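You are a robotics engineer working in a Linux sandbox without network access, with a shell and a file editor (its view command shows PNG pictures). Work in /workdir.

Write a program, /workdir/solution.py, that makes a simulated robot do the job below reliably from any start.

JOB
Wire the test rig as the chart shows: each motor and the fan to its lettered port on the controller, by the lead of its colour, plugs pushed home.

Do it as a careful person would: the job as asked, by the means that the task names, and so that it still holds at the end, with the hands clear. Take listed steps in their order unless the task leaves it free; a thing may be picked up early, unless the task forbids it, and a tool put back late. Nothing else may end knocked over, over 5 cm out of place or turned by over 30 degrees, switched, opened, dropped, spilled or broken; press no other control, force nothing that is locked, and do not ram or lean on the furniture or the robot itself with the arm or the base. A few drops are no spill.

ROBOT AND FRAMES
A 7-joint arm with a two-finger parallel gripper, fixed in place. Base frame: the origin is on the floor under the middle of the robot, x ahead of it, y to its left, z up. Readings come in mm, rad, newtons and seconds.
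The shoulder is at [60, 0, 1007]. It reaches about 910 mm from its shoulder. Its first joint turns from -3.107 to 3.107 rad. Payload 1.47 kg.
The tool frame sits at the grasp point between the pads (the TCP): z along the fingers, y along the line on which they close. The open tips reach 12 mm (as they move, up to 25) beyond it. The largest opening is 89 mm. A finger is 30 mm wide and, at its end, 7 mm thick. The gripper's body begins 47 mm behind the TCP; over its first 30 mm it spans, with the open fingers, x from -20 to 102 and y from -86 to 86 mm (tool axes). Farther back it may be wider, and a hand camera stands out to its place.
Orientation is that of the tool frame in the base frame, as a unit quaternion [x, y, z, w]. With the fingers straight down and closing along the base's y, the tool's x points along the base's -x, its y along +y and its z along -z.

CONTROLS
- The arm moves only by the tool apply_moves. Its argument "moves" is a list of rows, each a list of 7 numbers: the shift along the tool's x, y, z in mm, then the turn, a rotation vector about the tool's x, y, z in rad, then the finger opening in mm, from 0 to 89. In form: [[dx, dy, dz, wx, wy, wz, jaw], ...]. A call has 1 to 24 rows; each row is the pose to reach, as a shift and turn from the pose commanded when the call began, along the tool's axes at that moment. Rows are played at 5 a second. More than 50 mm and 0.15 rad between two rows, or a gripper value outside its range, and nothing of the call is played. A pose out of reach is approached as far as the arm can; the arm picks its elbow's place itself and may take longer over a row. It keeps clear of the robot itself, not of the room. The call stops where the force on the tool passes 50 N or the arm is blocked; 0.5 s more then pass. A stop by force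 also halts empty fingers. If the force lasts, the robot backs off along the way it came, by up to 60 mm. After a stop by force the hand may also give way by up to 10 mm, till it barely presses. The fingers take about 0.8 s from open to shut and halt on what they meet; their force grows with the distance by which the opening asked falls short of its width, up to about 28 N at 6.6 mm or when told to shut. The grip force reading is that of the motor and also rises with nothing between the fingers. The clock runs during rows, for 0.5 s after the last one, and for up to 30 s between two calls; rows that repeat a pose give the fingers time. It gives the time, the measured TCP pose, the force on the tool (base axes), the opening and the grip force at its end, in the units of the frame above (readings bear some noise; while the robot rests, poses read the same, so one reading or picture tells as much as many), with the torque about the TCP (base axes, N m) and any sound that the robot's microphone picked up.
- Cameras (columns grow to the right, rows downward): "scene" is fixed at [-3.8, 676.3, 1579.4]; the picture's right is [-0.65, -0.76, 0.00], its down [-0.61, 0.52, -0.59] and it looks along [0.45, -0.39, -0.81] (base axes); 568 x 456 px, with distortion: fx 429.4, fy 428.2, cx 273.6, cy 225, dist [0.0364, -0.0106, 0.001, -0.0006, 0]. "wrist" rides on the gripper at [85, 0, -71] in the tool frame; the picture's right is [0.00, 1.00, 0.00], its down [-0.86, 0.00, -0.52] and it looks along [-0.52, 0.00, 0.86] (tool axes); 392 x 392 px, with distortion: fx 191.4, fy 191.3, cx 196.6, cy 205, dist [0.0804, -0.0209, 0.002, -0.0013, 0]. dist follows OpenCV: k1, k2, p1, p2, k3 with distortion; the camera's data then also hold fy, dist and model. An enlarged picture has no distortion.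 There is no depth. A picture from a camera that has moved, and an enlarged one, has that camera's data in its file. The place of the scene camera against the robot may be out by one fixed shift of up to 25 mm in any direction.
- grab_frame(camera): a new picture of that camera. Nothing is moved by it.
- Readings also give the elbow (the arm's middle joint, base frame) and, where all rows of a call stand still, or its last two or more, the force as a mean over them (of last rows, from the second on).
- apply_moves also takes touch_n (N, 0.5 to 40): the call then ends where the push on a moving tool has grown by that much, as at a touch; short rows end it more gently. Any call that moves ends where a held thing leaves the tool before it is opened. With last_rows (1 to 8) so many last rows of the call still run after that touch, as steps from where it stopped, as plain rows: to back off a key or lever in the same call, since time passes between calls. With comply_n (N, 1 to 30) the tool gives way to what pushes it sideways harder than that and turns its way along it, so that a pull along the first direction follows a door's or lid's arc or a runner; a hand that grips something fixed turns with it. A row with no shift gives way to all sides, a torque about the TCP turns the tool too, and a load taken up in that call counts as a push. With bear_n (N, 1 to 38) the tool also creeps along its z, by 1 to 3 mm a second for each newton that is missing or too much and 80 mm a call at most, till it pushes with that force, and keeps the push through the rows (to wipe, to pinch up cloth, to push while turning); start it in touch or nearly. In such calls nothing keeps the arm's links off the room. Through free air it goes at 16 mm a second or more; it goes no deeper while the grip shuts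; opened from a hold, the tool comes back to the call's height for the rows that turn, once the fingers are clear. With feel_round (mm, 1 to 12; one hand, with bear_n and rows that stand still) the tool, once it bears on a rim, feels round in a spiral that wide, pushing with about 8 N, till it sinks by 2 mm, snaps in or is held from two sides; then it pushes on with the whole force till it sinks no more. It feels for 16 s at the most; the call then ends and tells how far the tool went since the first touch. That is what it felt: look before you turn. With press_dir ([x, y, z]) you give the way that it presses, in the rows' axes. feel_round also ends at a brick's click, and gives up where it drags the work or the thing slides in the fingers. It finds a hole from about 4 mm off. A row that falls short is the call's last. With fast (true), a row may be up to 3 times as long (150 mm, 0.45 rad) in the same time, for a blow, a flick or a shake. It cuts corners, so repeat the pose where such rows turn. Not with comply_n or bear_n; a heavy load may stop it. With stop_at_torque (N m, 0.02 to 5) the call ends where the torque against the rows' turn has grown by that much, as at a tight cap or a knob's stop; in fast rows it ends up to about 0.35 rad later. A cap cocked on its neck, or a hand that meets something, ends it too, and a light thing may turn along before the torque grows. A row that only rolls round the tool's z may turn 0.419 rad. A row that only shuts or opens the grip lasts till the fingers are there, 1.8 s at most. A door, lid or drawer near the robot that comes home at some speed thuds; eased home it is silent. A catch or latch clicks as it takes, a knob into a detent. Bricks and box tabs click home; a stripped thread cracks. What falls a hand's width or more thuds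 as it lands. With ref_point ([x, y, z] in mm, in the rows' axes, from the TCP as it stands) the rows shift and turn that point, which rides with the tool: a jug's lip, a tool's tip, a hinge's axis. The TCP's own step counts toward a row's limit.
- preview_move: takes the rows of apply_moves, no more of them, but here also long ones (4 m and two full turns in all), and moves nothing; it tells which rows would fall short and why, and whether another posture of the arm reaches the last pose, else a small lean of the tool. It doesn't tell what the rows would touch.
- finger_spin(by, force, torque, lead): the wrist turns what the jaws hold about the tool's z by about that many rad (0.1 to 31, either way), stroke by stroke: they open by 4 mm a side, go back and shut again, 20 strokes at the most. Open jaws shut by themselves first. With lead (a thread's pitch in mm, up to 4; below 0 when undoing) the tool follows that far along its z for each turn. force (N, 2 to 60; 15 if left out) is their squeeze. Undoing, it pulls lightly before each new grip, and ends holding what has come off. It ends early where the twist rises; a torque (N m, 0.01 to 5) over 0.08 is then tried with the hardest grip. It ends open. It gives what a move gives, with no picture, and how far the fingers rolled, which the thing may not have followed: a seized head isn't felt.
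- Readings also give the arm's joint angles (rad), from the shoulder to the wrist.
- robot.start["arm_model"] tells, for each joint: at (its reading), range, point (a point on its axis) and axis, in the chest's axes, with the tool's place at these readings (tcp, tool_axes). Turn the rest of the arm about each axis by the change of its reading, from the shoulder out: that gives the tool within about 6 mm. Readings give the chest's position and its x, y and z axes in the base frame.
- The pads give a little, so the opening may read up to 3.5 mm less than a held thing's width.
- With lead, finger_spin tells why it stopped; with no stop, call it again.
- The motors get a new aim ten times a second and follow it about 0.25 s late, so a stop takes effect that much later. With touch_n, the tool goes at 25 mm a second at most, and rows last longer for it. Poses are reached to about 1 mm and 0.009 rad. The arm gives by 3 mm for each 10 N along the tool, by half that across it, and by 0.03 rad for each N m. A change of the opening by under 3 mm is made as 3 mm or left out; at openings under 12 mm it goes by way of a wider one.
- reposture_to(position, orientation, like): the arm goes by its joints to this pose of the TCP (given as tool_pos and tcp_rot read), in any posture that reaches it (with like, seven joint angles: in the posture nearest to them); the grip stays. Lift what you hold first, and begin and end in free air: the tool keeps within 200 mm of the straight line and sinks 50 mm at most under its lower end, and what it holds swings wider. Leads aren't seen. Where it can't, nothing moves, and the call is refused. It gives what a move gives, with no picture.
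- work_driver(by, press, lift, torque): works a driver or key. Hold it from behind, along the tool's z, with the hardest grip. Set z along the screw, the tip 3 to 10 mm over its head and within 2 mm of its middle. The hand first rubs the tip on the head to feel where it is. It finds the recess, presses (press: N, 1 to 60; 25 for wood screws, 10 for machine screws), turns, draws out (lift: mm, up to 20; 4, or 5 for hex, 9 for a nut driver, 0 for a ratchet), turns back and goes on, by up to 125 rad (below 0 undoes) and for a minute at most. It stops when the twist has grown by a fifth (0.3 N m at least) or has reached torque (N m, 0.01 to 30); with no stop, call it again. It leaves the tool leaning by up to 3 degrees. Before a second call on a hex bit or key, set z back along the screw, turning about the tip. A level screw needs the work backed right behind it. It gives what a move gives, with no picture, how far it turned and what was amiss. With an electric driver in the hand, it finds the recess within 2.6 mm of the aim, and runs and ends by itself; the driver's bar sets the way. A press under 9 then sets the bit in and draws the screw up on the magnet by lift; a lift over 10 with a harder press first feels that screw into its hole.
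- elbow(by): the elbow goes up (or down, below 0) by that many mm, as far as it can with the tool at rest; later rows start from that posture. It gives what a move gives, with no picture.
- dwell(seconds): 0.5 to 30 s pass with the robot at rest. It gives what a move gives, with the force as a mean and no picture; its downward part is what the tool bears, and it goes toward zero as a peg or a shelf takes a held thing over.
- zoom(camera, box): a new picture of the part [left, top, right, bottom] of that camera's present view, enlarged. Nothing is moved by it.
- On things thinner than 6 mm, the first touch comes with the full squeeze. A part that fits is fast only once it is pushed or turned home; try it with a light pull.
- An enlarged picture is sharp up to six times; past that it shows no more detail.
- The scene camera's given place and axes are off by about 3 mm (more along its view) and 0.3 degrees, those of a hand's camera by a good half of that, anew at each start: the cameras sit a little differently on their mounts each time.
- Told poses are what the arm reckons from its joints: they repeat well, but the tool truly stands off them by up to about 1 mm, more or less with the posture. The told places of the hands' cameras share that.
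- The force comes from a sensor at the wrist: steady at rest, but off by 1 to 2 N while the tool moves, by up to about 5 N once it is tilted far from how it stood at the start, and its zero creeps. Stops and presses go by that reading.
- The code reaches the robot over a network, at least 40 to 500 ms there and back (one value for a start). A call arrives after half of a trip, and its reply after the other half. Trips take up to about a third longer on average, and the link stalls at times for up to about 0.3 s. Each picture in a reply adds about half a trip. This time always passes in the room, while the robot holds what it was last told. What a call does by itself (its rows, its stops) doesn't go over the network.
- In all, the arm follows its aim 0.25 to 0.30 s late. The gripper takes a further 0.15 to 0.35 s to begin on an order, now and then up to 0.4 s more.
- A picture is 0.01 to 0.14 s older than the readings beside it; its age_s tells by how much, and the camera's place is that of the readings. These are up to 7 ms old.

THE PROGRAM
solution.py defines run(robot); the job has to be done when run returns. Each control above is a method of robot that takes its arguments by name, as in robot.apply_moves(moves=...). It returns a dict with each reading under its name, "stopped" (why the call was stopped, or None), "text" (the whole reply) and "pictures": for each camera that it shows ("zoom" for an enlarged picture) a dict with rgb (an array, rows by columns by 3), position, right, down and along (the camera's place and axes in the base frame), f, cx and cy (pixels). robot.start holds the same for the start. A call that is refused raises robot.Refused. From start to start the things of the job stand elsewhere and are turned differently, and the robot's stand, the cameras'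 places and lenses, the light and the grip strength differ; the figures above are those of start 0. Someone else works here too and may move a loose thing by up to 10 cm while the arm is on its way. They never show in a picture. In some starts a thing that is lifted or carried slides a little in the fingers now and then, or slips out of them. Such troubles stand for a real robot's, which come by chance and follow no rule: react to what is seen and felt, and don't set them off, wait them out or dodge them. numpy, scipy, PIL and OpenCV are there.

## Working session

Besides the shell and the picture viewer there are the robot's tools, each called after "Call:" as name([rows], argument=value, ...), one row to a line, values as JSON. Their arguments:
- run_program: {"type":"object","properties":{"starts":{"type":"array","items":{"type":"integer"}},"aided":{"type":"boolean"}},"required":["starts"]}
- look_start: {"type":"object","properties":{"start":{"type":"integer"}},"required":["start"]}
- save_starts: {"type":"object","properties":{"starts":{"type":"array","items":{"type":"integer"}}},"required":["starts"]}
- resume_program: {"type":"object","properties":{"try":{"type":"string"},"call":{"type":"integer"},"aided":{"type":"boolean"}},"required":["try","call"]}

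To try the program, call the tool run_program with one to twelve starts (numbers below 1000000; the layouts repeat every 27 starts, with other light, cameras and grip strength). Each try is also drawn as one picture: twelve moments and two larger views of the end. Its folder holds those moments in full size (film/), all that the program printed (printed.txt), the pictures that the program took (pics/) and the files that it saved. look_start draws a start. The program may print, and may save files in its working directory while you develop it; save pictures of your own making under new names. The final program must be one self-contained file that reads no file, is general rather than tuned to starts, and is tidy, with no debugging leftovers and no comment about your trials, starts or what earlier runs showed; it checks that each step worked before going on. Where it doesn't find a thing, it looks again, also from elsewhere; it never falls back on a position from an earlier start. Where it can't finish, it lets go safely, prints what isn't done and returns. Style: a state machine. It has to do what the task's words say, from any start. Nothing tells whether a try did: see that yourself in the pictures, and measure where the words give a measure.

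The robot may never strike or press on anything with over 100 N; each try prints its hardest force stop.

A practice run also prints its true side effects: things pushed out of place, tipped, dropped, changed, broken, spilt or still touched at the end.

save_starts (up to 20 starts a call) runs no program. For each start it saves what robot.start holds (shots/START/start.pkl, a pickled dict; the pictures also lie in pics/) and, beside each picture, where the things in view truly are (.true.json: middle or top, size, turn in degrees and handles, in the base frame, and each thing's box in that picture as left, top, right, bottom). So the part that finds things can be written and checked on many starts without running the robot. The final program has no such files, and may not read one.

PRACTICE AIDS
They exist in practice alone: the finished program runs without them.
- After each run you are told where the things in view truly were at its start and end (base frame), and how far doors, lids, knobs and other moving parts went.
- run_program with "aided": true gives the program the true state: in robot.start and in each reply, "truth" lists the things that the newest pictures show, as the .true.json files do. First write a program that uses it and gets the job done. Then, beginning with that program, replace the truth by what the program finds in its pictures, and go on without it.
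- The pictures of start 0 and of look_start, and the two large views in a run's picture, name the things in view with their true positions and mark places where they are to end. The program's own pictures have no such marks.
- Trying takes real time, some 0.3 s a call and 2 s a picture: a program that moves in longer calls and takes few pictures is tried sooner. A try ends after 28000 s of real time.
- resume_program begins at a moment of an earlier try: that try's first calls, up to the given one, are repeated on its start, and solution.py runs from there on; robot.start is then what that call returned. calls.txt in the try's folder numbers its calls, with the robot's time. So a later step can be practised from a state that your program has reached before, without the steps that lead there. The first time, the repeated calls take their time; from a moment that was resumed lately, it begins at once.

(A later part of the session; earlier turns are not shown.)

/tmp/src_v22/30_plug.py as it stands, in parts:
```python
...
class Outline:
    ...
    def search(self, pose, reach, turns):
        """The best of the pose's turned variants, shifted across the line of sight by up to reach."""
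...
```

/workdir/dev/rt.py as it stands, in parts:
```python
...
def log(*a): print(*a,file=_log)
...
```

```bash
cd /workdir; cat src/40_arm.py src/50_grasp.py; cat dev/x_roll.py
```

```text
# ---------------------------------------------------------------- the arm

def tool_rotation(heading, pitch=0.0, roll=0.0):
    """Fingers down with the camera toward the heading, then tipped forward and rolled."""
    ahead = level(heading)
    upright = np.column_stack([ahead, np.cross(-UP, ahead), -UP])
    return turn(ahead * roll) @ upright @ turn([0, pitch, 0])


def leaning_rotation(heading, lean):
    """Fingers down with the camera toward the heading, then tipped along a level vector."""
    return turn(np.cross(-UP, lean)) @ tool_rotation(heading)


def heading_and_lean(rotation):
    axis = np.cross(-UP, rotation[:, 2])
    angle = np.arctan2(np.linalg.norm(axis), -rotation[2, 2])
    swing = unit(axis) * angle
    return bearing(turn(-swing) @ rotation[:, 0]), np.cross(swing, -UP)


def finger_boxes(opening):
    """The fingers and their links in tool axes."""
    half = opening / 2
    tip = TIP - 12.5 * ramp(opening, 30, 89) ** 2
    boxes = []
    for inner, outer, length, top, bottom in ((0, 7, 16, -14, 0), (5, 14, 8, -20, -7.5), (0, 18, 14, -46, -38)):
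        for side in (-1, 1):
            span = sorted((side * (half + inner), side * (half + outer)))
            boxes.append((-length, length, *span, top, tip + bottom))
    return boxes


class Arm:
    """The robot's controls, with the commanded tool pose kept in step."""

    def __init__(self, robot):
        self.robot = robot
        self.shoulder = np.add(robot.start["chest position"], robot.start["arm_model"]["point"][1])
        self.popped = False
        self.note(robot.start)
        self.pose = self.measured
        self.jaw = WIDE_OPEN
        self.lens = View(robot.start["pictures"]["wrist"])
        self.mounts = [inverse(self.measured) @ self.lens.pose]
        self.lens_error = np.zeros(3)

    def note(self, reply):
        self.reply = reply
        self.measured = make_pose(Rotation.from_quat(reply["tcp_rot"]).as_matrix(), reply["tool_pos"])
        self.force = np.array(reply["ft_force"], float)
        self.width = reply["gripper_width"]
        self.popped |= "pop" in reply["text"]
        return reply

    @property
    def mount(self):
        """Pose of the wrist camera in tool axes, as a mean over all readings."""
        mean = np.mean(self.mounts, 0)
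        return make_pose(Rotation.from_matrix(mean[:3, :3]).as_matrix(), mean[:3, 3] - self.lens_error)

    def azimuth(self, point):
        return bearing(point - self.shoulder)

    def strain(self, pose):
        """Shoulder-to-wrist distance at a tool pose, and the turn of the last joint."""
        along = pose[:3, 2]
        back = self.shoulder - (pose[:3, 3] - WRIST_LENGTH * along)
        across = back - (back @ along) * along
        stretch = np.hypot(back @ along, np.linalg.norm(across) - WRIST_OFFSET)
        return stretch, np.arctan2(across @ pose[:3, 1], -across @ pose[:3, 0])

    def excess(self, pose, spare=0.0):
        """How far a pose is out of reach."""
        stretch, twist = self.strain(pose)
        return max(0, MIN_STRETCH + spare - stretch, stretch - MAX_STRETCH + spare, 200 * (abs(twist) - MAX_TWIST))

    def reaches(self, pose, spare=0.0):
        return self.excess(pose, spare) == 0

    def stance(self, position, heading):
        """The most upright pose that reaches the position, or else the one that comes nearest."""
        outward = level(self.azimuth(position))
        poses = (make_pose(leaning_rotation(heading, outward * np.radians(lean)), position)
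                 for lean in sorted(range(-30, 73, 3), key=abs))
        return min(poses, key=lambda pose: self.excess(pose, 15))

    def path(self, waypoints, step, split=1):
        """Poses through the waypoints, split to a row; the hand never turns through the last joint's stop."""
        poses = [self.pose]
        for end in waypoints:
            states = []
            for pose in (poses[-1], end):
                heading, lean = heading_and_lean(pose[:3, :3])
                azimuth = self.azimuth(pose[:3, 3])
                states.append(np.r_[pose[:3, 3], lean, azimuth + wrap(heading - azimuth)])
            change = states[1] - states[0]
            if np.linalg.norm(rotvec(poses[-1][:3, :3].T @ end[:3, :3])) < 0.3:
                change[6] = wrap(change[6])
            rows = max(np.linalg.norm(change[:3]) / step, (np.linalg.norm(change[3:6]) + abs(change[6])) / 0.12)
            for state in np.linspace(states[0], states[0] + change, int(np.ceil(rows * split - 1e-6)) + 1)[1:]:
                poses.append(make_pose(leaning_rotation(state[6], state[3:6]), state[:3]))
        return poses

    def play(self, poses, touch=None):
        """Play the poses as the rows of one call; tells whether the touch came."""
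        steps = [inverse(self.pose) @ pose for pose in poses]
        rows = [[*map(float, step[:3, 3]), *map(float, rotvec(step[:3, :3])), float(self.jaw)] for step in steps]
        reply = self.note(self.robot.apply_moves(moves=rows, **({} if touch is None else {"touch_n": touch})))
        if not reply["stopped"] and "out of reach" not in reply["text"]:
            self.pose = poses[-1]
            return False
        self.pose = self.measured
        if touch is None or "as much as was asked" not in reply["text"]:
            raise Setback(reply["stopped"] or "a pose was out of reach")
        return True

    def move(self, *waypoints, step=45.0, jaw=None, touch=None):
        """Go through the waypoints. With touch, tells whether something was met on the way."""
        if jaw is not None:
            self.jaw = jaw
        poses = self.path(waypoints, step)[1:] or [self.pose]
        return any(self.play(poses[first:first + 24], touch) for first in range(0, len(poses), 24))

    def glide(self, *waypoints):
        """Go through the waypoints so smoothly that a hanging lead does not swing."""
        poses = self.path(waypoints, 45.0, 50)
        times = np.arange(1, 25) / 24
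        shares = times - np.sin(2 * np.pi * times) / (2 * np.pi)
        legs = int(np.ceil(len(poses) / 600))
        for leg in range(legs):
            self.play([poses[round((leg + share) / legs * (len(poses) - 1))] for share in shares])

    def shift(self, vector, **options):
        return self.move(shifted(self.pose, vector), **options)

    def raised(self, pose, height):
        """The pose lifted to a height over the bench, leaning more where it has to."""
        lifted = shifted(pose, UP * max(0, BENCH_Z + height - pose[2, 3]))
        return lifted if self.reaches(lifted) else self.stance(lifted[:3, 3], heading_and_lean(pose[:3, :3])[0])

    def travel(self, pose, **options):
        """Go to the pose by way of a safe height."""
        height = max(SAFE_HEIGHT, self.pose[2, 3] - BENCH_Z, pose[2, 3] - BENCH_Z)
        self.move(self.raised(self.pose, SAFE_HEIGHT), self.raised(pose, min(height, 250)), pose, **options)

    def rise(self, height):
        """Go up to a height over the bench, or as far as the arm will go."""
        if self.pose[2, 3] < BENCH_Z + height - 5:
            with contextlib.suppress(Setback):
                self.move(self.raised(self.pose, height))

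    def swing(self, pose):
        """Take the empty hand to a high pose by the joints, which brings them back from near their stops."""
        self.rise(SWING_HEIGHT)
        like = [self.azimuth(pose[:3, 3]), 0.0, 0.0, 1.8, 0.0, 1.3, float(self.strain(pose)[1])]
        try:
            self.note(self.robot.reposture_to(
                position=pose[:3, 3].tolist(), like=like,
                orientation=Rotation.from_matrix(pose[:3, :3]).as_quat().tolist()))
        except self.robot.Refused:
            self.travel(pose)
        self.pose = self.measured
        if self.reply["stopped"]:
            raise Setback(self.reply["stopped"])

    def feel_in(self, direction):
        """Press along the direction, feeling round for a hole."""
        self.note(self.robot.apply_moves(moves=[[0.0] * 6 + [self.jaw]] * 4, bear_n=18, feel_round=4,
                                         press_dir=(direction @ self.pose[:3, :3]).tolist()))
        self.pose = self.measured

    def picture(self, reply, name):
        view = View(reply["pictures"][name])
        self.mounts.append(inverse(self.measured) @ view.pose)
        view.pose = shifted(view.pose, -self.measured[:3, :3] @ self.lens_error)
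        self.pose = view.pose @ inverse(self.mount)
        padded = [np.add(box, (-3, 3, -2, 3, 0, 3)) for box in finger_boxes(self.width)]
        view.hidden = view.outline_boxes(self.pose, padded + [(-30, 36, -70, 70, -80, -38)])
        return view

    def glance(self):
        """The wrist camera's whole picture."""
        return self.picture(self.robot.grab_frame(camera="wrist"), "wrist")

    def look(self, points):
        """An enlarged wrist picture that shows all the points."""
        self.lens.pose = self.pose @ self.mount
        size = np.array(self.lens.shape[::-1])
        pixels = self.lens.project(points)
        span = int(np.clip(np.ptp(pixels, axis=0).max() / 2, size.min() / 12 + 1, size.min() / 2))
        middle = (pixels.min(0) + pixels.max(0)) / 2
        column, row = np.clip(middle, span, size - span).astype(int).tolist()
        box = [column - span, row - span, column + span, row + span]
        return self.picture(self.robot.zoom(camera="wrist", box=box), "zoom")

    def viewpoint(self, points, eye):
        """The easiest tool pose that shows the points, past the fingers, from near the eye."""
        mount = self.mount
        azimuth = self.azimuth(eye)
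        now = wrap(heading_and_lean(self.pose[:3, :3])[0] - self.azimuth(self.pose[:3, 3]))
        stances = np.radians(list(itertools.product(range(-150, 151, 15), range(-16, 41, 4), range(-12, 13, 12))))
        effort = abs(stances - (now, 0, 0)) @ (0.1, 0.3, 1.0) + abs(stances[:, 0]) * 0.05
        rotations = [tool_rotation(azimuth + turned, pitch, roll) for turned, pitch, roll in stances[np.argsort(effort)]]
        for pull, rise in ((0, 0), (0, 40), (40, 0), (-40, 0), (40, 40), (80, 0), (-40, 60), (80, 60), (130, 0),
                           (130, 60), (-80, 100), (190, 0), (190, 60), (260, 30)):
            origin = eye - pull * level(azimuth) + rise * UP
            for rotation in rotations:
                right, down, along = ((points - origin) @ rotation @ mount[:3, :3]).T
                pose = make_pose(rotation, origin - rotation @ mount[:3, 3])
                if (np.all((down > -1.02 * along) & (down < 0.12 * along) & (abs(right) < 0.98 * along))
                        and pose[2, 3] > BENCH_Z + SAFE_HEIGHT and self.reaches(pose, 20)):
                    return pose
        raise Setback("no place to look from")


# ---------------------------------------------------------------- choosing grasps

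@dataclass
class Grasp:
    """A tool pose to close the fingers at. A firm grasp is good enough to push a plug home."""
    pose: np.ndarray
    opening: float
    firm: bool
    cost: float

    def above(self, height):
        """The pose on the way in: along the fingers for the last 20 mm, straight down before that."""
        return shifted(self.pose, -min(height, 20) * self.pose[:3, 2] + max(height - 20, 0) * UP)


@functools.lru_cache(maxsize=None)
def hand_points(opening):
    """Points over the underside and flanks of the hand and its camera, in tool axes."""
    half = opening / 2
    outlines = (
        (16, ((half, TIP), (half + 7, TIP), (half + 7, -14))),
        (8, ((half + 14, 17), (half + 14, -14), (half + 19, -21))),
        (7, ((half + 19, -21), (half + 31, -31), (half + 44, -35), (half + 53, -42), (50, -70))),
        (26, ((0, -46), (51, -46))), (32, ((51, -46), (51, -100))), (38, ((51, -100), (45, -260))))
    points = []
    for length, outline in outlines:
        for start, end in zip(outline, outline[1:]):
            for y, z in np.linspace(start, end, int(np.hypot(*np.subtract(end, start)) / 5) + 2):
                points += [(x, side * y, z) for x in np.linspace(-length, length, 5) for side in (-1, 1)]
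    for x, z in ((-56, -80), (-38, -80), (50, -106), (76, -76), (96, -63), (104, -75), (111, -88)):
        points += [(x, y, z) for y in (-22, -11, 0, 11, 22)]
    return np.array(points)


def clearance(plan, pose, points, margin=3):
    """Least height of the points over the obstacles within the margin of them."""
    local = apply(inverse(plan.rig) @ pose, points)
    nearby = local[:, None] + np.array([(1, 0, 0), (-1, 0, 0), (0, 1, 0), (0, -1, 0)]) * margin
    heights = plan.sample(plan.heights, nearby).max(1)
    return np.min(local[:, 2] - heights, where=heights > 0, initial=100)


def pinch_pose(centre, heading, pitch, roll, opening, front, floor):
    """Tool pose around a thing, its pads ending front mm ahead of the centre and just over the floor."""
    rotation = tool_rotation(heading, pitch, roll)
    tips = corners((-16, 16, -opening / 2 - 7, opening / 2 + 7, TIP, TIP)) @ rotation.T
    ahead = level(heading)
    conditions = np.array([rotation[:, 1], ahead, UP])
    values = (0, front - (tips @ ahead).max(), floor + 0.5 - centre[2] - tips[:, 2].min())
    return make_pose(rotation, centre + np.linalg.solve(conditions, values))


def on_side(plug):
    return abs(plug[2, 1]) > abs(plug[2, 2])


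def plug_grasp(arm, plan, plug, clutter, lean):
    """The best grasp on a plug that lies at this pose, or None.

    clutter is the layer of the other leads; lean is the least pitch, in degrees, that serves at the socket."""
    centre, heading, slope = plug[:3, 3], bearing(plug[:3, 0]), np.arcsin(plug[2, 0])
    floor = max(BENCH_Z, centre[2] - (10.5 if on_side(plug) else 7.5))
    top = np.pad(patch((-12, 12, -7, 7)), ((0, 0), (0, 1)))
    covered = plan.sample(clutter, apply(inverse(plan.rig) @ plug, top)).mean()
    choices = []
    for opening, backward, pitch, roll, lift in itertools.product(
            (28.0, 24.0), (False, True), (4, 8, 12, 16, 20, 28, 36, -5, -14, -22),
            (0, 5, -5, 10, -10, 14, -14, 18, -18), (0, 4)):
        firm = not (backward or lift or on_side(plug)) and lean <= pitch <= max(lean, 12) and abs(roll) < 11
        cost = 0.1 * abs(pitch - lean) + 0.3 * abs(roll) + 6 * (not firm) + (opening < 28) + lift / 2 + 40 * covered
        if not (lift and abs(roll) > 5):
            choices.append((cost, firm, opening, backward, np.radians(pitch), np.radians(roll), lift))
    best = None
    for cost, firm, opening, backward, pitch, roll, lift in sorted(choices):
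        if best and best.cost <= cost:
            break
        tilt = pitch + (-slope if backward else slope)
        front = 32 * np.cos(tilt) - 7 if pitch > 0.3 else 7.5
        pose = pinch_pose(centre, heading + np.pi * backward, tilt, roll, opening, front, floor + lift)
        grasp = Grasp(pose, opening, firm, cost)
        if not (arm.reaches(pose) and arm.reaches(grasp.above(90))):
            continue
        if min(clearance(plan, stage, hand_points(opening)) for stage in (pose, grasp.above(20))) < 3:
            continue
        tips = patch((-18, 18, 9.5, opening / 2 + 10), (-18, 18, -opening / 2 - 10, -9.5))
        tips = apply(inverse(plan.rig) @ pose, np.column_stack([tips, np.full(len(tips), TIP)]))
        grasp.cost += 80 * np.mean(plan.sample(clutter, tips) * (tips[:, 2] < 6))
        best = grasp if best is None or grasp.cost < best.cost else best
    return best


def hanging(rotation, length):
    """For a plug held at this rotation: the way to the tip of the plug that hangs from it, and where that one faces."""
    tail = -rotation[:, 0]
    bend = np.arccos(-tail[2])
    facing = turn(unit(np.cross(tail, -UP)) * bend) @ rotation[:, 2]
    share = bend / (np.pi / 2)
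    return 55 * share ** 1.3 * level(bearing(tail)) - (length + 21 - 38 * share ** 2) * UP, facing
VARIANTS=[[0.5,0.8,1,1],[0,0.3,0.9,1],[0,0,0.4,1]]
def far(job,tag):
    r=job.robot.dwell(seconds=.5); T=r['truth']; T=T['things'] if isinstance(T,dict) else T
    ps=[t for t in T if t['name'].startswith(job.lead.colour+' plug') and np.linalg.norm(np.array(t['centre'])-job.anchor)<200 and t['centre'][2]<775]
    return '%s[%s]'%(tag,' '.join('%d %d z%d t%s'%(*job.local(np.array(t['centre'])),t.get('tilt')) for t in ps))
def run(robot):
    global TURNS
    job=Job(robot); state=job.find_rig
    while state!=job.choose: state=state()
    k=int(robot.start['tool_pos'][0]*10)%3
    for colour in('yellow','white'):
        job.lead=next(l for l in job.leads if l.colour==colour); job.lead.rounds=-8
        first=True
        for rep in range(3):
            TURNS=VARIANTS[(k+rep)%3]
            try:
                if first:
                    state=job.choose()
                    while state!=job.hoist: state=state()
                else:
                    state=job.unplug()
                first=False
                job.hoist(); job.lay(); a=job.arm
                held=inverse(job.rig)@a.pose@job.held
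                h='land h%d lean %s'%(np.degrees(bearing(held[:3,0])),np.round(np.degrees(heading_and_lean(job.rig[:3,:3].T@a.pose[:3,:3])[1][:2])))
                job.pay_out()
                if job.insert()!=job.release: log('   X no insert'); job.put_down(); break
                job.release(); job.plan.fresh[:]=False; job.lead.plugs=[job.lead.plugs[0]]
                job.refresh(TILES[0 if job.local(job.anchor)[0]>0 else 2])
                log('   X',colour,TURNS,h,'to',round(job.local(job.anchor)[0]),far(job,'end'))
            except Setback as e:
                log('   X setback',e); return
        job.lead.rounds=99
```

```bash
cd /workdir; cat src/10_core.py | sed -n 1,110p; tail -25 runs/026_start18/log.txt | cut -c1-200; echo; tail -25 runs/026_start2/log.txt | cut -c1-200; echo; tail -12 runs/026_start11/log.txt | cut -c1-200
```

```text
"""Wire the test rig: each motor and the fan to its lettered port, by the lead of its colour.

Lengths are in mm, angles in rad, forces in N. A pose is a 4x4 matrix.
Rig axes: x to the right as seen from the front, y into the rig, z up; the origin is on the
bench under the middle of the controller's front.
Plug axes: x toward the nose, y across the wide side, z up; the origin is the body's middle.
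"""
import contextlib
import functools
import itertools
from dataclasses import dataclass, field

import cv2
import numpy as np
from scipy import linalg, ndimage, optimize
from scipy.spatial.transform import Rotation

# Log chroma (red/green, blue/green) of each colour against that of the bench.
CHROMA = {"red": (0.84, 0.21), "green": (-0.9, -0.22), "blue": (-0.55, 0.76),
          "yellow": (0.06, -0.88), "white": (-0.11, 0.25)}
LEAD_LENGTH = {"red": 513, "green": 358, "blue": 358, "yellow": 513, "white": 563}

BENCH_Z = 740.0
SOCKET_HEIGHT = 40.0
PORT_XS = (-80.0, -40.0, 0.0, 40.0, 80.0)
DEVICE_XS = (-275.0, -190.0, 190.0, 275.0, 365.0)
CONTROLLER = (-108, 108, 0, 70, 0, 73)
BENCH = (-560, 640, -200, 380)
UP = np.array([0.0, 0.0, 1.0])

TIP = 24.5
WIDE_OPEN = 89.0
SAFE_HEIGHT, SWING_HEIGHT = 130.0, 240.0
FRONT_LANE, BACK_LANE = -100.0, 135.0
WRIST_LENGTH, WRIST_OFFSET = 247.0, 76.0
MIN_STRETCH, MAX_STRETCH, MAX_TWIST = 152.0, 642.0, 2.9


class Setback(Exception):
    """A step did not work; the hand has to be brought to safety before going on."""


# The ways in which a fit can fail on a picture that does not show what it should.
MISFITS = (ArithmeticError, LookupError, ValueError, cv2.error)


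# ---------------------------------------------------------------- geometry

def make_pose(rotation=np.eye(3), position=(0, 0, 0)):
    pose = np.eye(4)
    pose[:3, :3], pose[:3, 3] = rotation, position
    return pose


def turn(vector):
    return Rotation.from_rotvec(vector).as_matrix()


def rotvec(rotation):
    return Rotation.from_matrix(rotation).as_rotvec()


def inverse(pose):
    return make_pose(pose[:3, :3].T, -pose[:3, :3].T @ pose[:3, 3])


def apply(pose, points):
    return np.asarray(points, float) @ pose[:3, :3].T + pose[:3, 3]


def shifted(pose, shift):
    return make_pose(pose[:3, :3], pose[:3, 3] + shift)


def unit(vector):
    vector = np.asarray(vector, float)
    return vector / np.maximum(np.linalg.norm(vector, axis=-1, keepdims=True), 1e-9)


def wrap(angle):
    return (angle + np.pi) % (2 * np.pi) - np.pi


def bearing(vector):
    return float(np.arctan2(vector[1], vector[0]))


def level(angle):
    return np.array([np.cos(angle), np.sin(angle), 0.0])


def corners(box):
    return np.array(list(itertools.product(box[0:2], box[2:4], box[4:6])), float)


def box_distance(points, boxes):
    """Signed distance of each point from the nearest of the boxes (x0, x1, y0, y1, z0, z1)."""
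    boxes = np.asarray(boxes, float)
    points = np.asarray(points, float)[..., None, :]
    gap = np.maximum(boxes[:, 0::2] - points, points - boxes[:, 1::2])
    outside = np.linalg.norm(np.maximum(gap, 0), axis=-1)
    return (outside + np.minimum(gap.max(-1), 0)).min(-1)


def device_boxes(x, fan=False):
    """Base, socket housing and body of a motor or of the fan."""
    boxes = [(x - 29, x + 29, -1, 66, 0, 20), (x - 14, x + 14, 0, 12, 20, 52)]
    if fan:
        return boxes + [(x - 27, x + 27, 12, 48, 20, 80)]
    return boxes + [(x - 21, x + 21, 12, 54, 20, 62), (x - 8, x + 8, 25, 41, 62, 86)]
250 HOIST yellow
259 LAY yellow
   spot (-60.0 -110.0 6.0 h180 u0 r0)
294 PAY_OUT yellow
299 INSERT yellow
   fit012 held 0.94 (274.5 -52.1 68.4 h90 u0 r-0) moved [ 0.1 -0.   0.1] intool [ 8.7 -0.2 20. ] pitch 7.4 roll 0.7
   PUSH HIT True yellow socket [274.9   0.2  39.7] aim 0.5 felt err [-0.3  0.4  0.3] F [-1. -2.  1.] [(6, 8.0), (2, -0.4), 't8']
310 RELEASE yellow
   fit013 seat 1.00 (274.8 -11.9 40.2 h90 u-0 r0) moved [2.4 0.1 0.5] intool [94.6  1.1 95.7] pitch 22.0 roll 0.1
   X yellow [0.5, 0.8, 1, 1] land h0 lean [1. 6.] to -60 end[-91 -98 z8 t84]
320 CHOOSE white
   plan02 white ['(-318.0 150.0 6.0 h-174 u0 r0)', '(242.0 206.0 6.0 h6 u0 r0)'] take (-318.0 150.0 6.0 h-174 u0 r0) cost 1.5 firm to 0 RELAY
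334 PICK white
   fit014 look 0.91 (-318.9 148.2 5.1 h-175 u0 r1) moved [ 1.1  1.7 -0.9] intool [ -6.5  -9.  115.9] pitch 11.4 roll -5.6
   fit015 look 0.86 (-318.8 148.2 4.7 h-174 u3 r0) moved [-0.2  0.1 -0.4] intool [ 3.8 -0.9 60.3] pitch 8.9 roll -5.1
   fit016 look 0.86 (-318.9 148.0 5.1 h-175 u4 r0) moved [0.1 0.2 0.4] intool [ 8.1  0.1 28.2] pitch 11.5 roll -4.9
   width 18.4 tool (-303.5 147.1 30.0 h-173 u15 r175)
   fit017 held 0.75 (-314.2 146.3 64.2 h-174 u4 r0) moved [-0.4  0.7 -0.4] intool [ 7.6 -0.7 28.4] pitch 12.0 roll -4.8
356 HOIST white
367 LAY white
   spot (430.0 -110.0 6.0 h-0 u0 r0)
396 PAY_OUT white
402 INSERT white
   X no insert
402 PUT_DOWN white

   !! 435.0 None ['heard: pop']
   fit021 held 0.91 (362.9 -50.6 69.1 h90 u0 r-0) moved [-0.3  0.1 -0.1] intool [ 8.6 -0.1 20.6] pitch 5.6 roll 0.2
436 HOIST white
446 LAY white
   spot (430.0 -130.0 6.0 h0 u0 r0)
480 PAY_OUT white
486 INSERT white
   fit022 held 0.89 (0.7 -52.0 68.3 h90 u2 r1) moved [ 0.2  0.1 -0.7] intool [ 8.7 -0.3 21.3] pitch 3.3 roll -0.4
   PUSH HIT True white socket [ 0.1  0.  39.1] aim 0.5  err [0.  0.6 0.9] F [  0. -10.   2.] [(5, 6.9), (6, 5.2), (10, 4.6), (13, 3.5), (10, -0.6), 't6']
496 RELEASE white
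   fit023 seat 0.95 (0.1 -12.2 39.8 h90 u-0 r-0) moved [ 2.2 -0.   0.7] intool [93.4  0.9 93.8] pitch 22.1 roll 0.1
   X white [0.5, 0.8, 1, 1] land h-178 lean [15. 14.] to 430 end[461 -131 z7 t85]
504 UNPLUG white
   fit024 seat 0.97 (0.1 -12.1 39.9 h90 u-0 r-0) moved [ 2.4 -0.   0.8] intool [93.3 -1.  92.7] pitch 21.8 roll -0.0
   width 17.9 tool (0.1 -22.9 59.4 h90 u6 r-180)
   !! 516.4 None ['heard: pop']
   fit025 held 0.92 (0.1 -51.1 68.9 h91 u-1 r-1) moved [ 0.2  0.  -0.4] intool [ 9.  -0.  20.9] pitch 6.5 roll 1.3
517 HOIST white
526 LAY white
   spot (360.0 -130.0 6.0 h0 u0 r0)
560 PAY_OUT white
566 INSERT white
   fit026 held 0.77 (-1.0 -50.0 67.1 h90 u20 r1) moved [ 2.1  0.2 -2.5] intool [10.9 -0.2 23.5] pitch -13.4 roll 0.2
   X no insert
568 PUT_DOWN white

83 CHOOSE yellow
   plan01 yellow ['(-144.0 114.0 6.0 h180 u0 r0)', '(368.0 144.0 6.0 h6 u0 r0)'] take (-144.0 114.0 6.0 h180 u0 r0) cost 3.0 firm to -39 RELAY
83 PICK yellow
   fit000 look 0.91 (-144.1 113.7 5.6 h-177 u1 r1) moved [ 0.1  0.3 -0.4] intool [  3.5  11.4 114.6] pitch 3.4 roll 9.3
   fit001 look 0.98 (-144.4 113.5 5.4 h-177 u0 r0) moved [ 0.3  0.2 -0.3] intool [ 7.6  2.6 59.6] pitch 4.5 roll 9.8
   fit002 look 0.99 (-144.4 113.4 5.2 h-177 u0 r-0) moved [-0.   0.1 -0.2] intool [ 8.1 -1.1 25.3] pitch 4.6 roll 9.6
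   width 18.7 tool (-134.5 119.2 29.3 h-177 u5 r-170)
   fit003 held 0.98 (-143.2 117.2 63.6 h-176 u-0 r-1) moved [ 0.1 -0.8  0. ] intool [ 8.2  0.8 25.2] pitch 4.7 roll 11.4
107 HOIST yellow
   !! 109.7 stopped in row 6: the held thing left the tool; the commanded pose is now the measured one ['heard: thud']
   SETBACK Setback('stopped in row 6: the held thing left the tool; the commanded pose is now the measured one') 
   X setback stopped in row 6: the held thing left the tool; the commanded pose is now the measured one
```

```bash
cd /workdir; cat dev/trace.py; cat dev/rt.py; cat dev/odd.sh; cat dev/fits.py
```

```text
import traceback as _tb
_views=[]
_cur=['']
_jl=open('joints.txt','w',buffering=1)
JOB=[None]
def _fmt(p,job=None):
    q=inverse(JOB[0].rig)@p
    return '(%.1f %.1f %.1f h%.0f u%.0f r%.0f)'%(*q[:3,3],np.degrees(bearing(q[:3,0])),np.degrees(np.arcsin(np.clip(q[2,0],-1,1))),np.degrees(np.arctan2(q[2,1],q[2,2])))
def _pack(view):
    d=dump(view); d['rgb']=cv2.imencode('.png',d['rgb'])[1]; d['hidden']=None; return d
def _wrap(cls,name):
    def deco(f):
        old=getattr(cls,name)
        def new(self,*a,**k): return f(old,self,*a,**k)
        new.__name__=name; setattr(cls,name,new)
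    return deco
_ms=[]
@_wrap(Outline,'fit_plug')
def _(old,self,*a):
    r=old(self,*a); _ms.append(r); return r
@_wrap(Outline,'find_plug')
def _(old,self,guesses,*a):
    _ms.clear(); res=old(self,guesses,*a); guess=guesses[0][0]
    pose,m=max(_ms,key=lambda r:r[1]+(r[0] is res)); n=len(_views); _views.append(0); j=JOB[0]
    save('fit%03d'%n,dict(mask=np.packbits(self.mask),view=_pack(self.view),guess=guess,parts=[(p.vertices,p.radius,p.colour) for p in self.parts],args=a,screens=self.screens,pose=pose,seen=m,tool=j.arm.pose))
    r=inverse(j.arm.pose)@pose
    kind='seat' if len(self.parts)==1 else 'held' if self.screens else 'look'
    log('   fit%03d'%n,kind,'%.2f'%m,_fmt(pose),'moved',np.round((inverse(guess)@pose)[:3,3],1),'intool',np.round(r[:3,3],1),'pitch %.1f roll %.1f'%(np.degrees(np.arctan2(r[2,0],r[0,0])),np.degrees(np.arcsin(r[2,1]))))
    return res
@_wrap(Outline,'refine')
def _(old,self,guess,*a):
    pose,m=old(self,guess,*a)
    if self.parts[0].colour=='black': log('   lens',(inverse(JOB[0].arm.pose)@pose)[:3,3],'%.2f'%m)
    return pose,m
_match=match_socket
def match_socket(view,rig,socket,search):
    spot,score=_match(view,rig,socket,search)
    if search[0]<10 and score<.8: log('   socket',apply(inverse(rig),spot),'%.2f'%score)
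    return spot,score
@_wrap(Arm,'note')
def _(old,self,reply):
    if reply.get('stopped') and 'as was asked' not in reply['stopped'] and 'it sank' not in reply['stopped'] or 'heard' in reply['text'] and 'snap' not in reply['text'] or 'out of reach' in reply['text']:
        log('   !!',reply['time'],reply.get('stopped'),[l[:150] for l in reply['text'].split('\n') if 'heard' in l or 'out of reach' in l])
    old(self,reply)
    j=JOB[0]
    print(reply['time'],_cur[0],*reply['joint angles'],'|',*np.round(self.measured[:3,3]),'|',*np.round(self.strain(self.measured),2),'|',*reply['elbow'],'|',*reply['tcp_rot'],file=_jl)
    if j and _push: _push.append((round(float(-self.force@j.rig[:3,1])),round(float((j.entry(0)-self.measured)[:3,3]@j.rig[:3,1]),1)))
    elif np.linalg.norm(self.force)>12: log('   FORCE',reply['time'],self.force)
    return reply
_push=[]; _felt=[]
@_wrap(Arm,'feel_in')
def _(old,self,d): _felt.append(0); return old(self,d)
@_wrap(Job,'push')
def _(old,self,offset):
    _push.append(0)
    t0=self.arm.reply['time']; _felt.clear()
    try: r=old(self,offset)
    finally: p=_push[2:]+['t%.0f'%(self.arm.reply['time']-t0)]; _push.clear()
    e=self.rig[:3,:3].T@(self.arm.measured-self.entry(0))[:3,3]
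    log('   PUSH','HIT' if r else 'MISS','snap' in self.arm.reply['text'],self.lead.colour,'socket',np.round(self.local(self.socket.place),1),'aim',offset,'felt'*len(_felt),'err',np.round(e,1),'F',np.round(self.arm.force@self.rig[:3,:3]),p)
    return r
@_wrap(Job,'close_on')
def _(old,self,p):
    try: old(self,p)
    finally: log('   width',self.arm.width,'tool',_fmt(self.arm.pose))
@_wrap(Job,'__init__')
def _(old,self,robot): old(self,robot); JOB[0]=self
_plans=[]
def _state(old,self):
    _cur[0]=old.__name__
    log('%.0f'%self.arm.reply['time'],old.__name__.upper(),self.lead.colour if self.lead else '')
    try: r=old(self)
    except Exception as e:
        log('   SETBACK',repr(e)[:200],'' if isinstance(e,Setback) else _tb.format_exc()); raise
    if old.__name__ in('choose','survey') and self.plan is not None:
        cv2.imwrite('plan%02d.jpg'%len(_plans),np.clip(np.exp(self.plan.colour[::-1,:,2:]+np.stack([self.plan.colour[::-1,:,1]-.35,0*self.plan.colour[::-1,:,0],self.plan.colour[::-1,:,0]+.17],-1)-(self.plan.colour[::-1,:,:2].sum(-1,keepdims=True))/3)*150,0,255).astype(np.uint8)); _plans.append(0)
    if old.__name__=='choose' and self.lead:
        g=self.grasp_on(self.plug) if r==self.pick else None
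        log('   plan%02d'%(len(_plans)-1),self.lead.colour,[_fmt(p) for p in self.lead.plugs],*(['take',_fmt(self.plug),'cost %.1f'%g.cost,'firm' if g.firm else 'weak','to %d'%self.local(self.socket.place)[0],{'hoist':'RELAY','draw_clear':'SNAG'}.get(self.errand.__name__,'')] if g else []))
    if old.__name__=='lay': log('   spot',_fmt(self.lead.plugs[0]))
    return r
for _n in 'find_rig calibrate read_rig survey choose pick draw_clear unhook hoist lay pay_out insert release put_down unplug rake check recover let_go finish'.split(): _wrap(Job,_n)(_state)

@_wrap(Arm,'travel')
def _(old,self,*a,**k):
    import sys
    if sys._getframe(2).f_code.co_name=='swing': log('   !! reposture refused')
    return old(self,*a,**k)
MAX_SETBACKS=14
import pickle
_log=open('log.txt','w',buffering=1)
def log(*a): print(*a,file=_log)
np.set_printoptions(suppress=True,precision=2,linewidth=200)
def dump(view):
    d=dict(view.__dict__); d['rgb']=d['rgb'].astype(np.uint8); return d
def save(name,obj): pickle.dump(obj,open(name+'.pkl','wb'))
def J(a,tag=''): log(tag,'t',a.reply['time'],'q',a.reply['joint angles'],'strain',np.round(a.strain(a.pose),2),'err',np.round(a.measured[:3,3]-a.pose[:3,3],1),'F',a.force,'w',a.width)
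#!/bin/bash
# only the rounds that were not plain
/workdir/dev/brief.sh "$@" | grep -vE '^FIND_RIG CALIBRATE READ_RIG SURVEY$' | grep -vE 'n[12] \([^)]*\) [0-9.]+ firm to -?[0-9]+( RELAY HOIST spot\([^)]*\))?( w1[89]\.[0-9])? HITf?$' | grep -vE 'n1  CHECK FINISH$' | cut -c1-${W:-300}
exec(open('/workdir/dev/lib.py').read())
def LF(run,n):
    d=L(f'/workdir/runs/{run}/fit{int(n):03d}.pkl'); v=d['view']; v['rgb']=cv2.imdecode(v['rgb'],1); v['hidden']=np.zeros(v['shape'],bool); d['view']=LD(v)
    d['parts']=[Part(*p) for p in d['parts']]; return d
if __name__=='__main__' and len(sys.argv)>1:
    ims=[]
    for a in sys.argv[1:]:
        run,ns=a.split(':')
        for n in ns.split(','):
            d=LF(run,n); ims.append(txt(draw(d['view'],d['pose'],d['parts']),'%s %s %s'%(run,n,np.round(d['seen'],2))))
    cv2.imwrite('/workdir/v/a.png',grid(ims,4))
```

```bash
cd /workdir; grep -n "fit03[3-8]\|fit04[34]\|fit079\|fit08[5-7]" runs/024_start77/log.txt | cut -c1-200; python3 dev/fits.py 024_start77:34,35,36,37,43,79,85,86
```

```text
90:   fit033 held 0.82 (139.1 -35.1 63.5 h15 u1 r3) moved [-0.3 -0.9 -0.7] intool [ 8.7 -0.9 23.5] pitch -172.0 roll -2.8
97:   fit034 look 0.70 (42.4 -85.0 14.7 h11 u3 r116) moved [ 2.2 -1.5  8.7] intool [  5.9   0.3 102.8] pitch 1.2 roll -63.7
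98:   fit035 look 0.68 (41.0 -85.2 11.8 h11 u2 r118) moved [-1.6 -2.6  1.1] intool [ 6.7 -0.1 54.8] pitch 4.6 roll -61.6
99:   fit036 look 0.49 (41.2 -87.3 7.9 h12 u0 r-157) moved [-0.4 -2.4  3.7] intool [ 8.1  1.9 22.7] pitch 6.5 roll 23.0
106:   fit037 look 0.61 (41.9 -80.2 10.5 h12 u-4 r90) moved [0.3 1.8 4.5] intool [  5.3  -2.2 106.4] pitch 8.6 roll -81.4
113:   fit038 look 0.58 (43.0 -83.8 13.8 h11 u-7 r-10) moved [ 0.6 -1.9  7.8] intool [  6.5   0.6 102.8] pitch 10.3 roll 9.8
136:   fit043 look 0.60 (-361.7 -118.2 8.7 h139 u-14 r90) moved [1.3 4.1 2.7] intool [  6.   -5.4 106. ] pitch 17.7 roll -72.3
143:   fit044 look 0.58 (-361.2 -117.8 8.9 h139 u-14 r89) moved [1.1 3.5 2.9] intool [  2.9  -3.7 107.7] pitch 17.7 roll -72.3
252:   fit079 look 0.64 (-357.9 -116.1 7.0 h137 u-12 r17) moved [-0.2 -0.   1. ] intool [  2.3   0.8 110. ] pitch 16.1 roll -16.7
276:   fit085 look 0.53 (155.5 -127.0 11.0 h23 u-15 r71) moved [-6.6 -1.4  5. ] intool [ -7.1 -11.8 109.2] pitch 25.7 roll -62.8
283:   fit086 look 0.51 (153.9 -125.4 8.4 h20 u-19 r6) moved [-6.1  1.2  2.4] intool [-12.  -13.9 111.7] pitch 32.1 roll -14.2
290:   fit087 look 0.47 (153.8 -125.3 8.4 h20 u-19 r5) moved [-6.1  2.   2.4] intool [-10.5 -15.3 111.9] pitch 32.3 roll -11.5
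```

View /workdir/v/a.png

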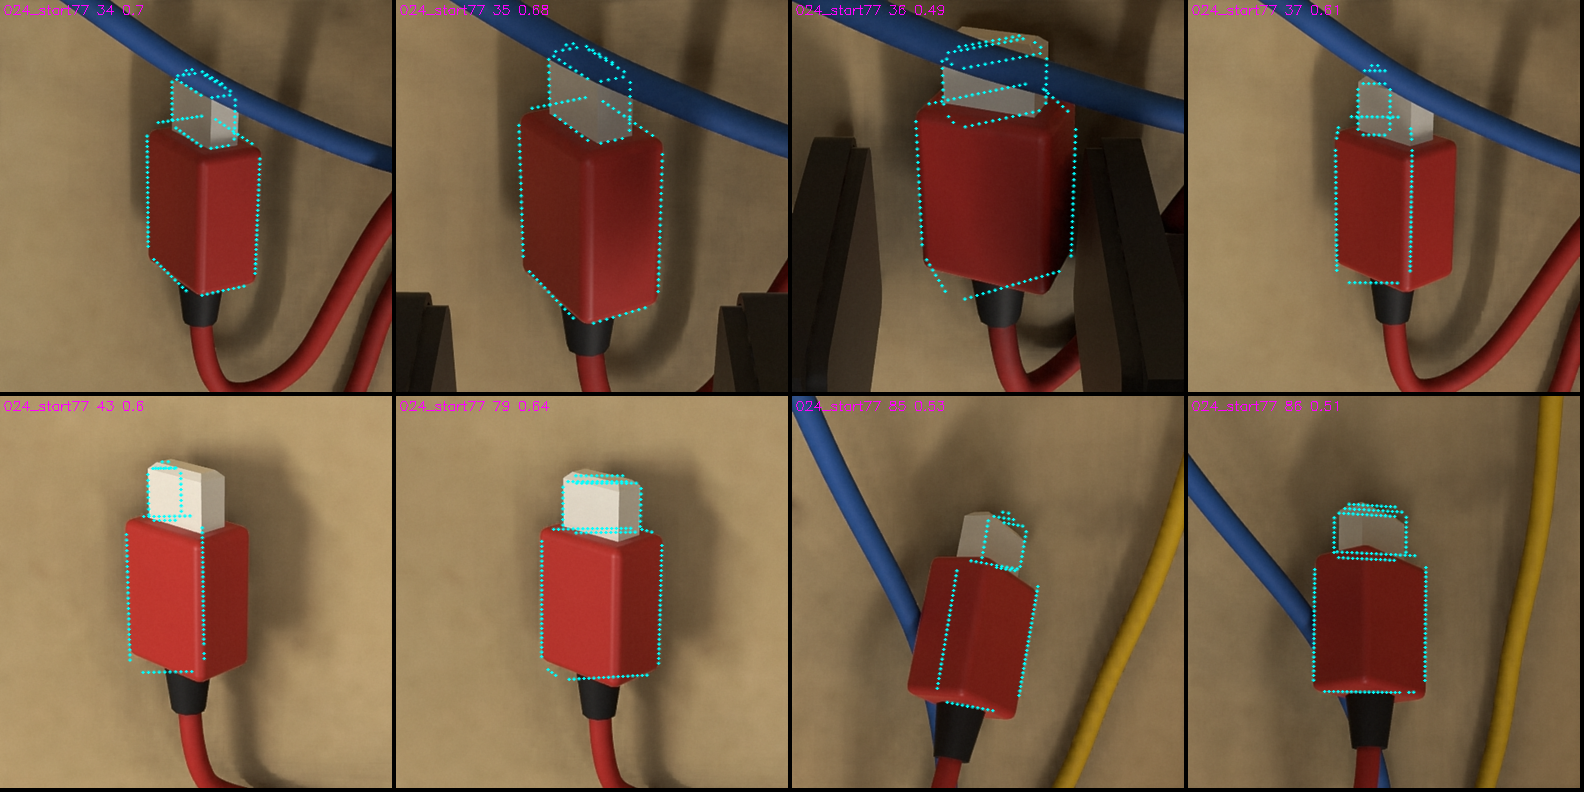

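```bash
cd /workdir; grep -h SETBACK runs/02[0234]_*/log.txt | sort | uniq -c | sort -rn; grep -c "not where it was" runs/02[0234]_*/log.txt | grep -v ':0'; python3 - <<'E'
import glob,re
import numpy as np
rs=[]
for f in sorted(glob.glob('runs/02[0234]_*/log.txt')):
    L=open(f).read().split('\n')
    for i,l in enumerate(L):
        if 'width' in l and 'tool' in l:
            m=re.search(r'look ([\d.]+) \(.* r(-?\d+)\)',L[i-1])
            if m:
                r=(int(m[2])+90)%180-90
                w=float(l.split()[1])
                h=re.search(r'held ([\d.]+).*roll (-?[\d.]+)',L[i+1])
                nxt=[x.split()[1] for x in L[i+1:i+12] if re.match(r'\d+ [A-Z]',x)][:2]
                rs.append(r)
                if abs(r)>8: print(f[5:16],r,m[1],'w',w,'held',h and (h[1],h[2]),nxt)
print(len(rs))
E
```

```text
     23    SETBACK Setback('the plug is not where it was') 
      4    SETBACK Setback('the plug does not show between the fingers') 
      3    SETBACK Setback('there is no room for the fingers') 
      3    SETBACK Setback('stopped in row 1: the held thing left the tool; the commanded pose is now the measured one') 
      2    SETBACK Setback('the lettering was not read') 
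      2    SETBACK Setback('stopped in row 2: the held thing left the tool; the commanded pose is now the measured one') 
      1    SETBACK Setback('the fingers met something') 
      1    SETBACK Setback('the fingers did not close on the plug alone') 
      1    SETBACK Setback('stopped in row 3: the force on the tool passed its limit at 55 N (the readings are from after the stop); the commanded pose is now the measured one') 
      1    SETBACK Setback('stopped in row 14: the held thing left the tool; the commanded pose is now the measured one') 
      1    SETBACK Setback('stopped in row 10: the force on the tool passed its limit at 54 N (the readings are from after the stop); the commanded pose is now the measured one') 
runs/020_start28/log.txt:1
runs/020_start30/log.txt:3
runs/020_start36/log.txt:1
runs/020_start38/log.txt:1
runs/024_start50/log.txt:3
runs/024_start77/log.txt:14
020_start28 85 0.47 w 18.0 held ('0.86', '-0.6') ['INSERT', 'RELEASE']
020_start28 -90 0.90 w 12.1 held ('0.75', '-32.8') ['INSERT', 'PUT_DOWN']
020_start30 -90 0.99 w 11.9 held ('0.94', '-86.7') ['INSERT', 'PUT_DOWN']
020_start32 86 0.43 w 18.9 held ('0.93', '-9.7') ['INSERT', 'RELEASE']
020_start32 -90 0.40 w 18.2 held ('0.80', '-0.4') ['INSERT', 'RELEASE']
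020_start32 -14 0.90 w 18.9 held ('0.89', '8.2') ['HOIST', 'LAY']
020_start35 89 0.71 w 18.4 held ('1.00', '-0.8') ['INSERT', 'RELEASE']
020_start38 81 0.64 w 19.6 held None ['RECOVER', 'LET_GO']
020_start43 -89 0.57 w 18.1 held ('0.96', '-0.4') ['INSERT', 'RELEASE']
022_start39 -90 0.91 w 12.0 held ('0.88', '-86.6') ['INSERT', 'PUT_DOWN']
022_start41 -90 1.00 w 12.1 held ('0.90', '-78.7') ['UNHOOK', 'INSERT']
022_start42 -90 0.96 w 12.2 held ('0.93', '-86.0') ['INSERT', 'PUT_DOWN']
022_start42 -90 1.00 w 12.2 held ('0.82', '-86.8') ['INSERT', 'PUT_DOWN']
022_start42 -90 0.91 w 12.2 held ('0.93', '-86.9') ['INSERT', 'PUT_DOWN']
022_start45 -90 0.95 w 12.0 held ('0.91', '-87.1') ['INSERT', 'PUT_DOWN']
022_start65 -90 0.94 w 12.1 held ('0.89', '-86.1') ['INSERT', 'PUT_DOWN']
022_start65 -90 1.00 w 12.1 held ('0.93', '-86.3') ['INSERT', 'PUT_DOWN']
023_start48 -90 0.93 w 12.0 held ('0.85', '-85.3') ['INSERT', 'PUT_DOWN']
023_start48 -90 0.90 w 12.0 held ('0.92', '-86.5') ['INSERT', 'PUT_DOWN']
023_start49 89 0.99 w 12.0 held ('0.87', '-86.0') ['INSERT', 'PUT_DOWN']
023_start53 -90 1.00 w 12.0 held ('0.81', '-86.8') ['INSERT', 'PUT_DOWN']
023_start53 -90 1.00 w 12.0 held ('0.92', '-87.6') ['INSERT', 'PUT_DOWN']
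023_start56 -90 0.91 w 12.1 held ('0.82', '-87.1') ['INSERT', 'PUT_DOWN']
023_start56 -90 0.90 w 12.1 held ('0.90', '-86.0') ['INSERT', 'PUT_DOWN']
023_start59 -15 0.97 w 18.7 held ('0.87', '7.7') ['INSERT', 'RELEASE']
023_start59 -13 0.98 w 18.0 held ('0.98', '-0.5') ['HOIST', 'LAY']
023_start59 -90 0.93 w 11.9 held ('0.76', '-85.7') ['INSERT', 'PUT_DOWN']
023_start72 -90 0.95 w 12.0 held ('0.96', '-86.4') ['INSERT', 'PUT_DOWN']
024_start50 -20 1.00 w 20.8 held ('0.96', '20.7') ['INSERT', 'PUT_DOWN']
024_start50 88 0.94 w 11.9 held ('0.96', '-75.5') ['INSERT', 'PUT_DOWN']
024_start50 -90 0.92 w 11.9 held ('0.82', '-87.2') ['INSERT', 'PUT_DOWN']
024_start77 -88 0.99 w 12.0 held ('0.94', '-86.7') ['INSERT', 'PUT_DOWN']
024_start77 -90 0.91 w 12.0 held ('0.87', '-87.1') ['INSERT', 'PUT_DOWN']
408
```

```bash
cd /workdir; cat dev/x_snag.py; cat runs/025_start77/log.txt | cut -c1-220 | tail -70; ls shots/23 shots/23/pics; ls runs/025_start77 runs/025_start77/film
```

```text
def shot(job,name):
    v=View(job.robot.grab_frame(camera='scene')['pictures']['scene'])
def run(robot):
    job=Job(robot); state=job.find_rig
    while state!=job.choose: state=state()
    job.leads=[l for l in job.leads if l.colour in('white','yellow')]
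    lead=job.lead=job.leads[-1]
    save('state',dict(rig=job.rig,lens=job.arm.lens_error,mounts=job.arm.mounts))
    job.plug=min(lead.plugs,key=lambda p:job.local(p[:3,3])[0]); job.errand=None; job.socket=lead.sockets[0]
    job.pick(); arm=job.arm
    save('state2',dict(rig=job.rig,lens=job.arm.lens_error,mounts=job.arm.mounts,held=job.held))
    def F(tag):
        r=robot.dwell(seconds=1); arm.note(r); log(tag,np.round(job.local(arm.pose[:3,3])),'F',np.round(arm.force@job.rig[:3,:3],2),'w',arm.width,[ (t['name'],np.round(job.local(t['centre'])),t.get('yaw'),t.get('tilt')) for t in r.get('truth',[]) if 'chart' in t['name']])
    F('picked')
    arm.move(arm.stance(apply(job.rig,[-190,150,110]),heading_and_lean(arm.pose[:3,:3])[0]),step=10); F('a')
    for k in range(22):
        arm.shift(job.rig[:3,:3]@[0,-10,0],step=5); F('step')
        if np.linalg.norm(arm.force)>30: break
        if k%3==0: shot(job,k)
    arm.glance(); shot(job,0)
0 FIND_RIG 
6 CALIBRATE 
   lens [ 1.52 -0.63 -2.68] 0.53
12 READ_RIG 
   socket [-80.03  -0.77  43.86] 0.79
   socket [-78.8   -0.77  43.61] 0.79
   socket [-39.89  -0.58  43.7 ] 0.79
   socket [40.01 -0.44 44.08] 0.77
   socket [41.37 -0.44 42.9 ] 0.79
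   socket [80.05 -0.37 44.  ] 0.79
71 SURVEY 
91 PICK white
   fit000 look 0.86 (-225.4 220.7 5.5 h-178 u-5 r0) moved [ 1.5  1.2 -0.5] intool [  2.8  -7.3 113.2] pitch 8.9 roll -5.2
   fit001 look 0.99 (-225.5 220.3 6.7 h-178 u-6 r1) moved [0.1 0.4 1.2] intool [ 8.5 -1.  55.1] pitch 5.9 roll -5.3
   fit002 look 0.91 (-225.6 220.2 6.8 h-178 u-6 r1) moved [0.1 0.1 0.1] intool [ 9.1  0.5 20.3] pitch 3.7 roll -5.9
   width 18.5 tool (-217.3 218.0 27.4 h-178 u-2 r175)
   fit003 held 0.92 (-227.6 217.9 66.6 h-179 u-6 r-1) moved [ 0.3  0.8 -0.3] intool [ 9.3 -0.8 20.6] pitch 3.2 roll -3.7
picked [-219.  217.   88.] F [-0.14  0.14 -0.3 ] w 18.5 [('wiring chart', array([ 30., 344., 133.]), -37.0, 0)]
a [-190.  150.  110.] F [ 0.07  0.21 -1.3 ] w 18.5 [('wiring chart', array([ 32., 304., 139.]), -27.0, 2)]
step [-190.  140.  110.] F [ 0.21  0.35 -1.4 ] w 18.5 [('wiring chart', array([ 31., 299., 139.]), -26.0, 2)]
step [-190.  130.  110.] F [ 0.07  0.21 -1.5 ] w 18.5 [('wiring chart', array([ 26., 290., 139.]), -25.0, 2)]
step [-190.  120.  110.] F [ 0.21  0.5  -1.4 ] w 18.5 [('wiring chart', array([ 26., 286., 139.]), -24.0, 2)]
step [-190.  110.  110.] F [-0.28  0.28 -1.5 ] w 18.5 [('wiring chart', array([ 20., 275., 139.]), -23.0, 2)]
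step [-190.  100.  110.] F [ 0.14  0.28 -1.2 ] w 18.5 [('wiring chart', array([ 17., 269., 139.]), -22.0, 2)]
step [-190.   90.  110.] F [ 0.14  0.14 -1.3 ] w 18.5 [('wiring chart', array([ 12., 258., 139.]), -21.0, 2)]
step [-190.   80.  110.] F [ 0.42  0.28 -1.7 ] w 18.5 [('wiring chart', array([ 12., 255., 139.]), -20.0, 2)]
step [-190.   70.  110.] F [ 0.35  0.35 -1.5 ] w 18.5 [('wiring chart', array([  7., 246., 139.]), -19.0, 2)]
step [-190.   60.  110.] F [ 0.14  0.57 -1.2 ] w 18.5 [('wiring chart', array([  7., 244., 140.]), -19.0, 2)]
step [-190.   50.  110.] F [ 0.35  0.92 -1.6 ] w 18.5 [('wiring chart', array([  6., 242., 141.]), -18.0, 2)]
step [-190.   40.  110.] F [ 0.21  1.06 -1.5 ] w 18.5 [('wiring chart', array([  3., 236., 142.]), -18.0, 3)]
step [-190.   30.  110.] F [ 0.35  1.49 -1.5 ] w 18.5 [('wiring chart', array([ -0., 234., 144.]), -18.0, 3)]
step [-190.   20.  110.] F [ 0.14  1.7  -1.4 ] w 18.5 [('wiring chart', array([ -3., 233., 146.]), -18.0, 4)]
step [-190.   10.  110.] F [ 0.14  2.12 -1.5 ] w 18.0 [('wiring chart', array([ -6., 232., 149.]), -18.0, 4)]
step [-190.   -0.  110.] F [ 0.14  3.39 -1.9 ] w 18.0 [('wiring chart', array([-12., 233., 151.]), -16.0, 5)]
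step [-190.  -10.  110.] F [ 0.14  2.83 -1.1 ] w 18.0 [('wiring chart', array([-23., 239., 153.]), -13.0, 6)]
step [-190.  -20.  110.] F [ 0.42  5.37 -2.4 ] w 18.0 [('wiring chart', array([-29., 239., 154.]), -11.0, 6)]
step [-190.  -30.  110.] F [ 0.99  6.79 -3.  ] w 18.0 [('wiring chart', array([-47., 250., 156.]), -4.0, 7)]
   FORCE 186.4 [11.8  7.9 -6.4]
step [-190.  -40.  110.] F [ 1.83  9.48 -4.5 ] w 18.5 [('wiring chart', array([-48., 251., 156.]), -4.0, 7)]
   FORCE 190.2 [11.9  8.2 -6. ]
   FORCE 192.1 [11.5  8.1 -6.1]
step [-190.  -50.  110.] F [ 2.4  13.86 -6.1 ] w 18.0 [('wiring chart', array([-48., 251., 156.]), -4.0, 7)]
   FORCE 193.5 [18.5 13.5 -9.4]
step [-190.  -60.  110.] F [ 1.48 10.82 -4.4 ] w 18.0 [('wiring chart', array([-49., 251., 156.]), -4.0, 7)]
   FORCE 196.7 [13.4  9.6 -6.5]
step [-190.  -70.  110.] F [ 1.27  7.92 -3.1 ] w 18.0 [('wiring chart', array([-49., 251., 156.]), -4.0, 7)]
shots/23:
pics
start.pkl

shots/23/pics:
000_scene.json
000_scene.png
000_scene.true.json
000_wrist.json
000_wrist.png
000_wrist.true.json
runs/025_start77:
calls.txt
film
film.png
fit000.pkl
fit001.pkl
fit002.pkl
fit003.pkl
joints.txt
log.txt
pics
plan00.jpg
printed.txt
solution.py
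state.pkl
state2.pkl

runs/025_start77/film:
00_0s.png
01_12s.png
02_35s.png
03_52s.png
04_69s.png
05_95s.png
06_114s.png
07_138s.png
08_156s.png
09_168s.png
10_189s.png
11_200s.png
```

Call:
look_start(start=23)

```text
time: 0.0
tool_pos: [238.8, 358.1, 1036.9]
tcp_rot: [-0.001, 1.0, 0.0, 0.001]
ft_force: [0.0, 0.0, 0.0]
moment: [0.0, 0.0, 0.0]
gripper_width: 88.7
gripper_force: 0.1
joint angles: [1.127, -0.267, -0.017, 2.115, -0.005, 1.292, -2.03]
elbow: [49.3, -23.8, 1303.1]
chest position: [-0.2, -0.1, 1007.1]
chest axes: [[1.0, 0.0, 0.0], [0.0, 1.0, 0.0], [0.0, 0.0, 1.0]]
pictures: runs/027_start23/pics/000_scene.png, runs/027_start23/pics/000_wrist.png
```

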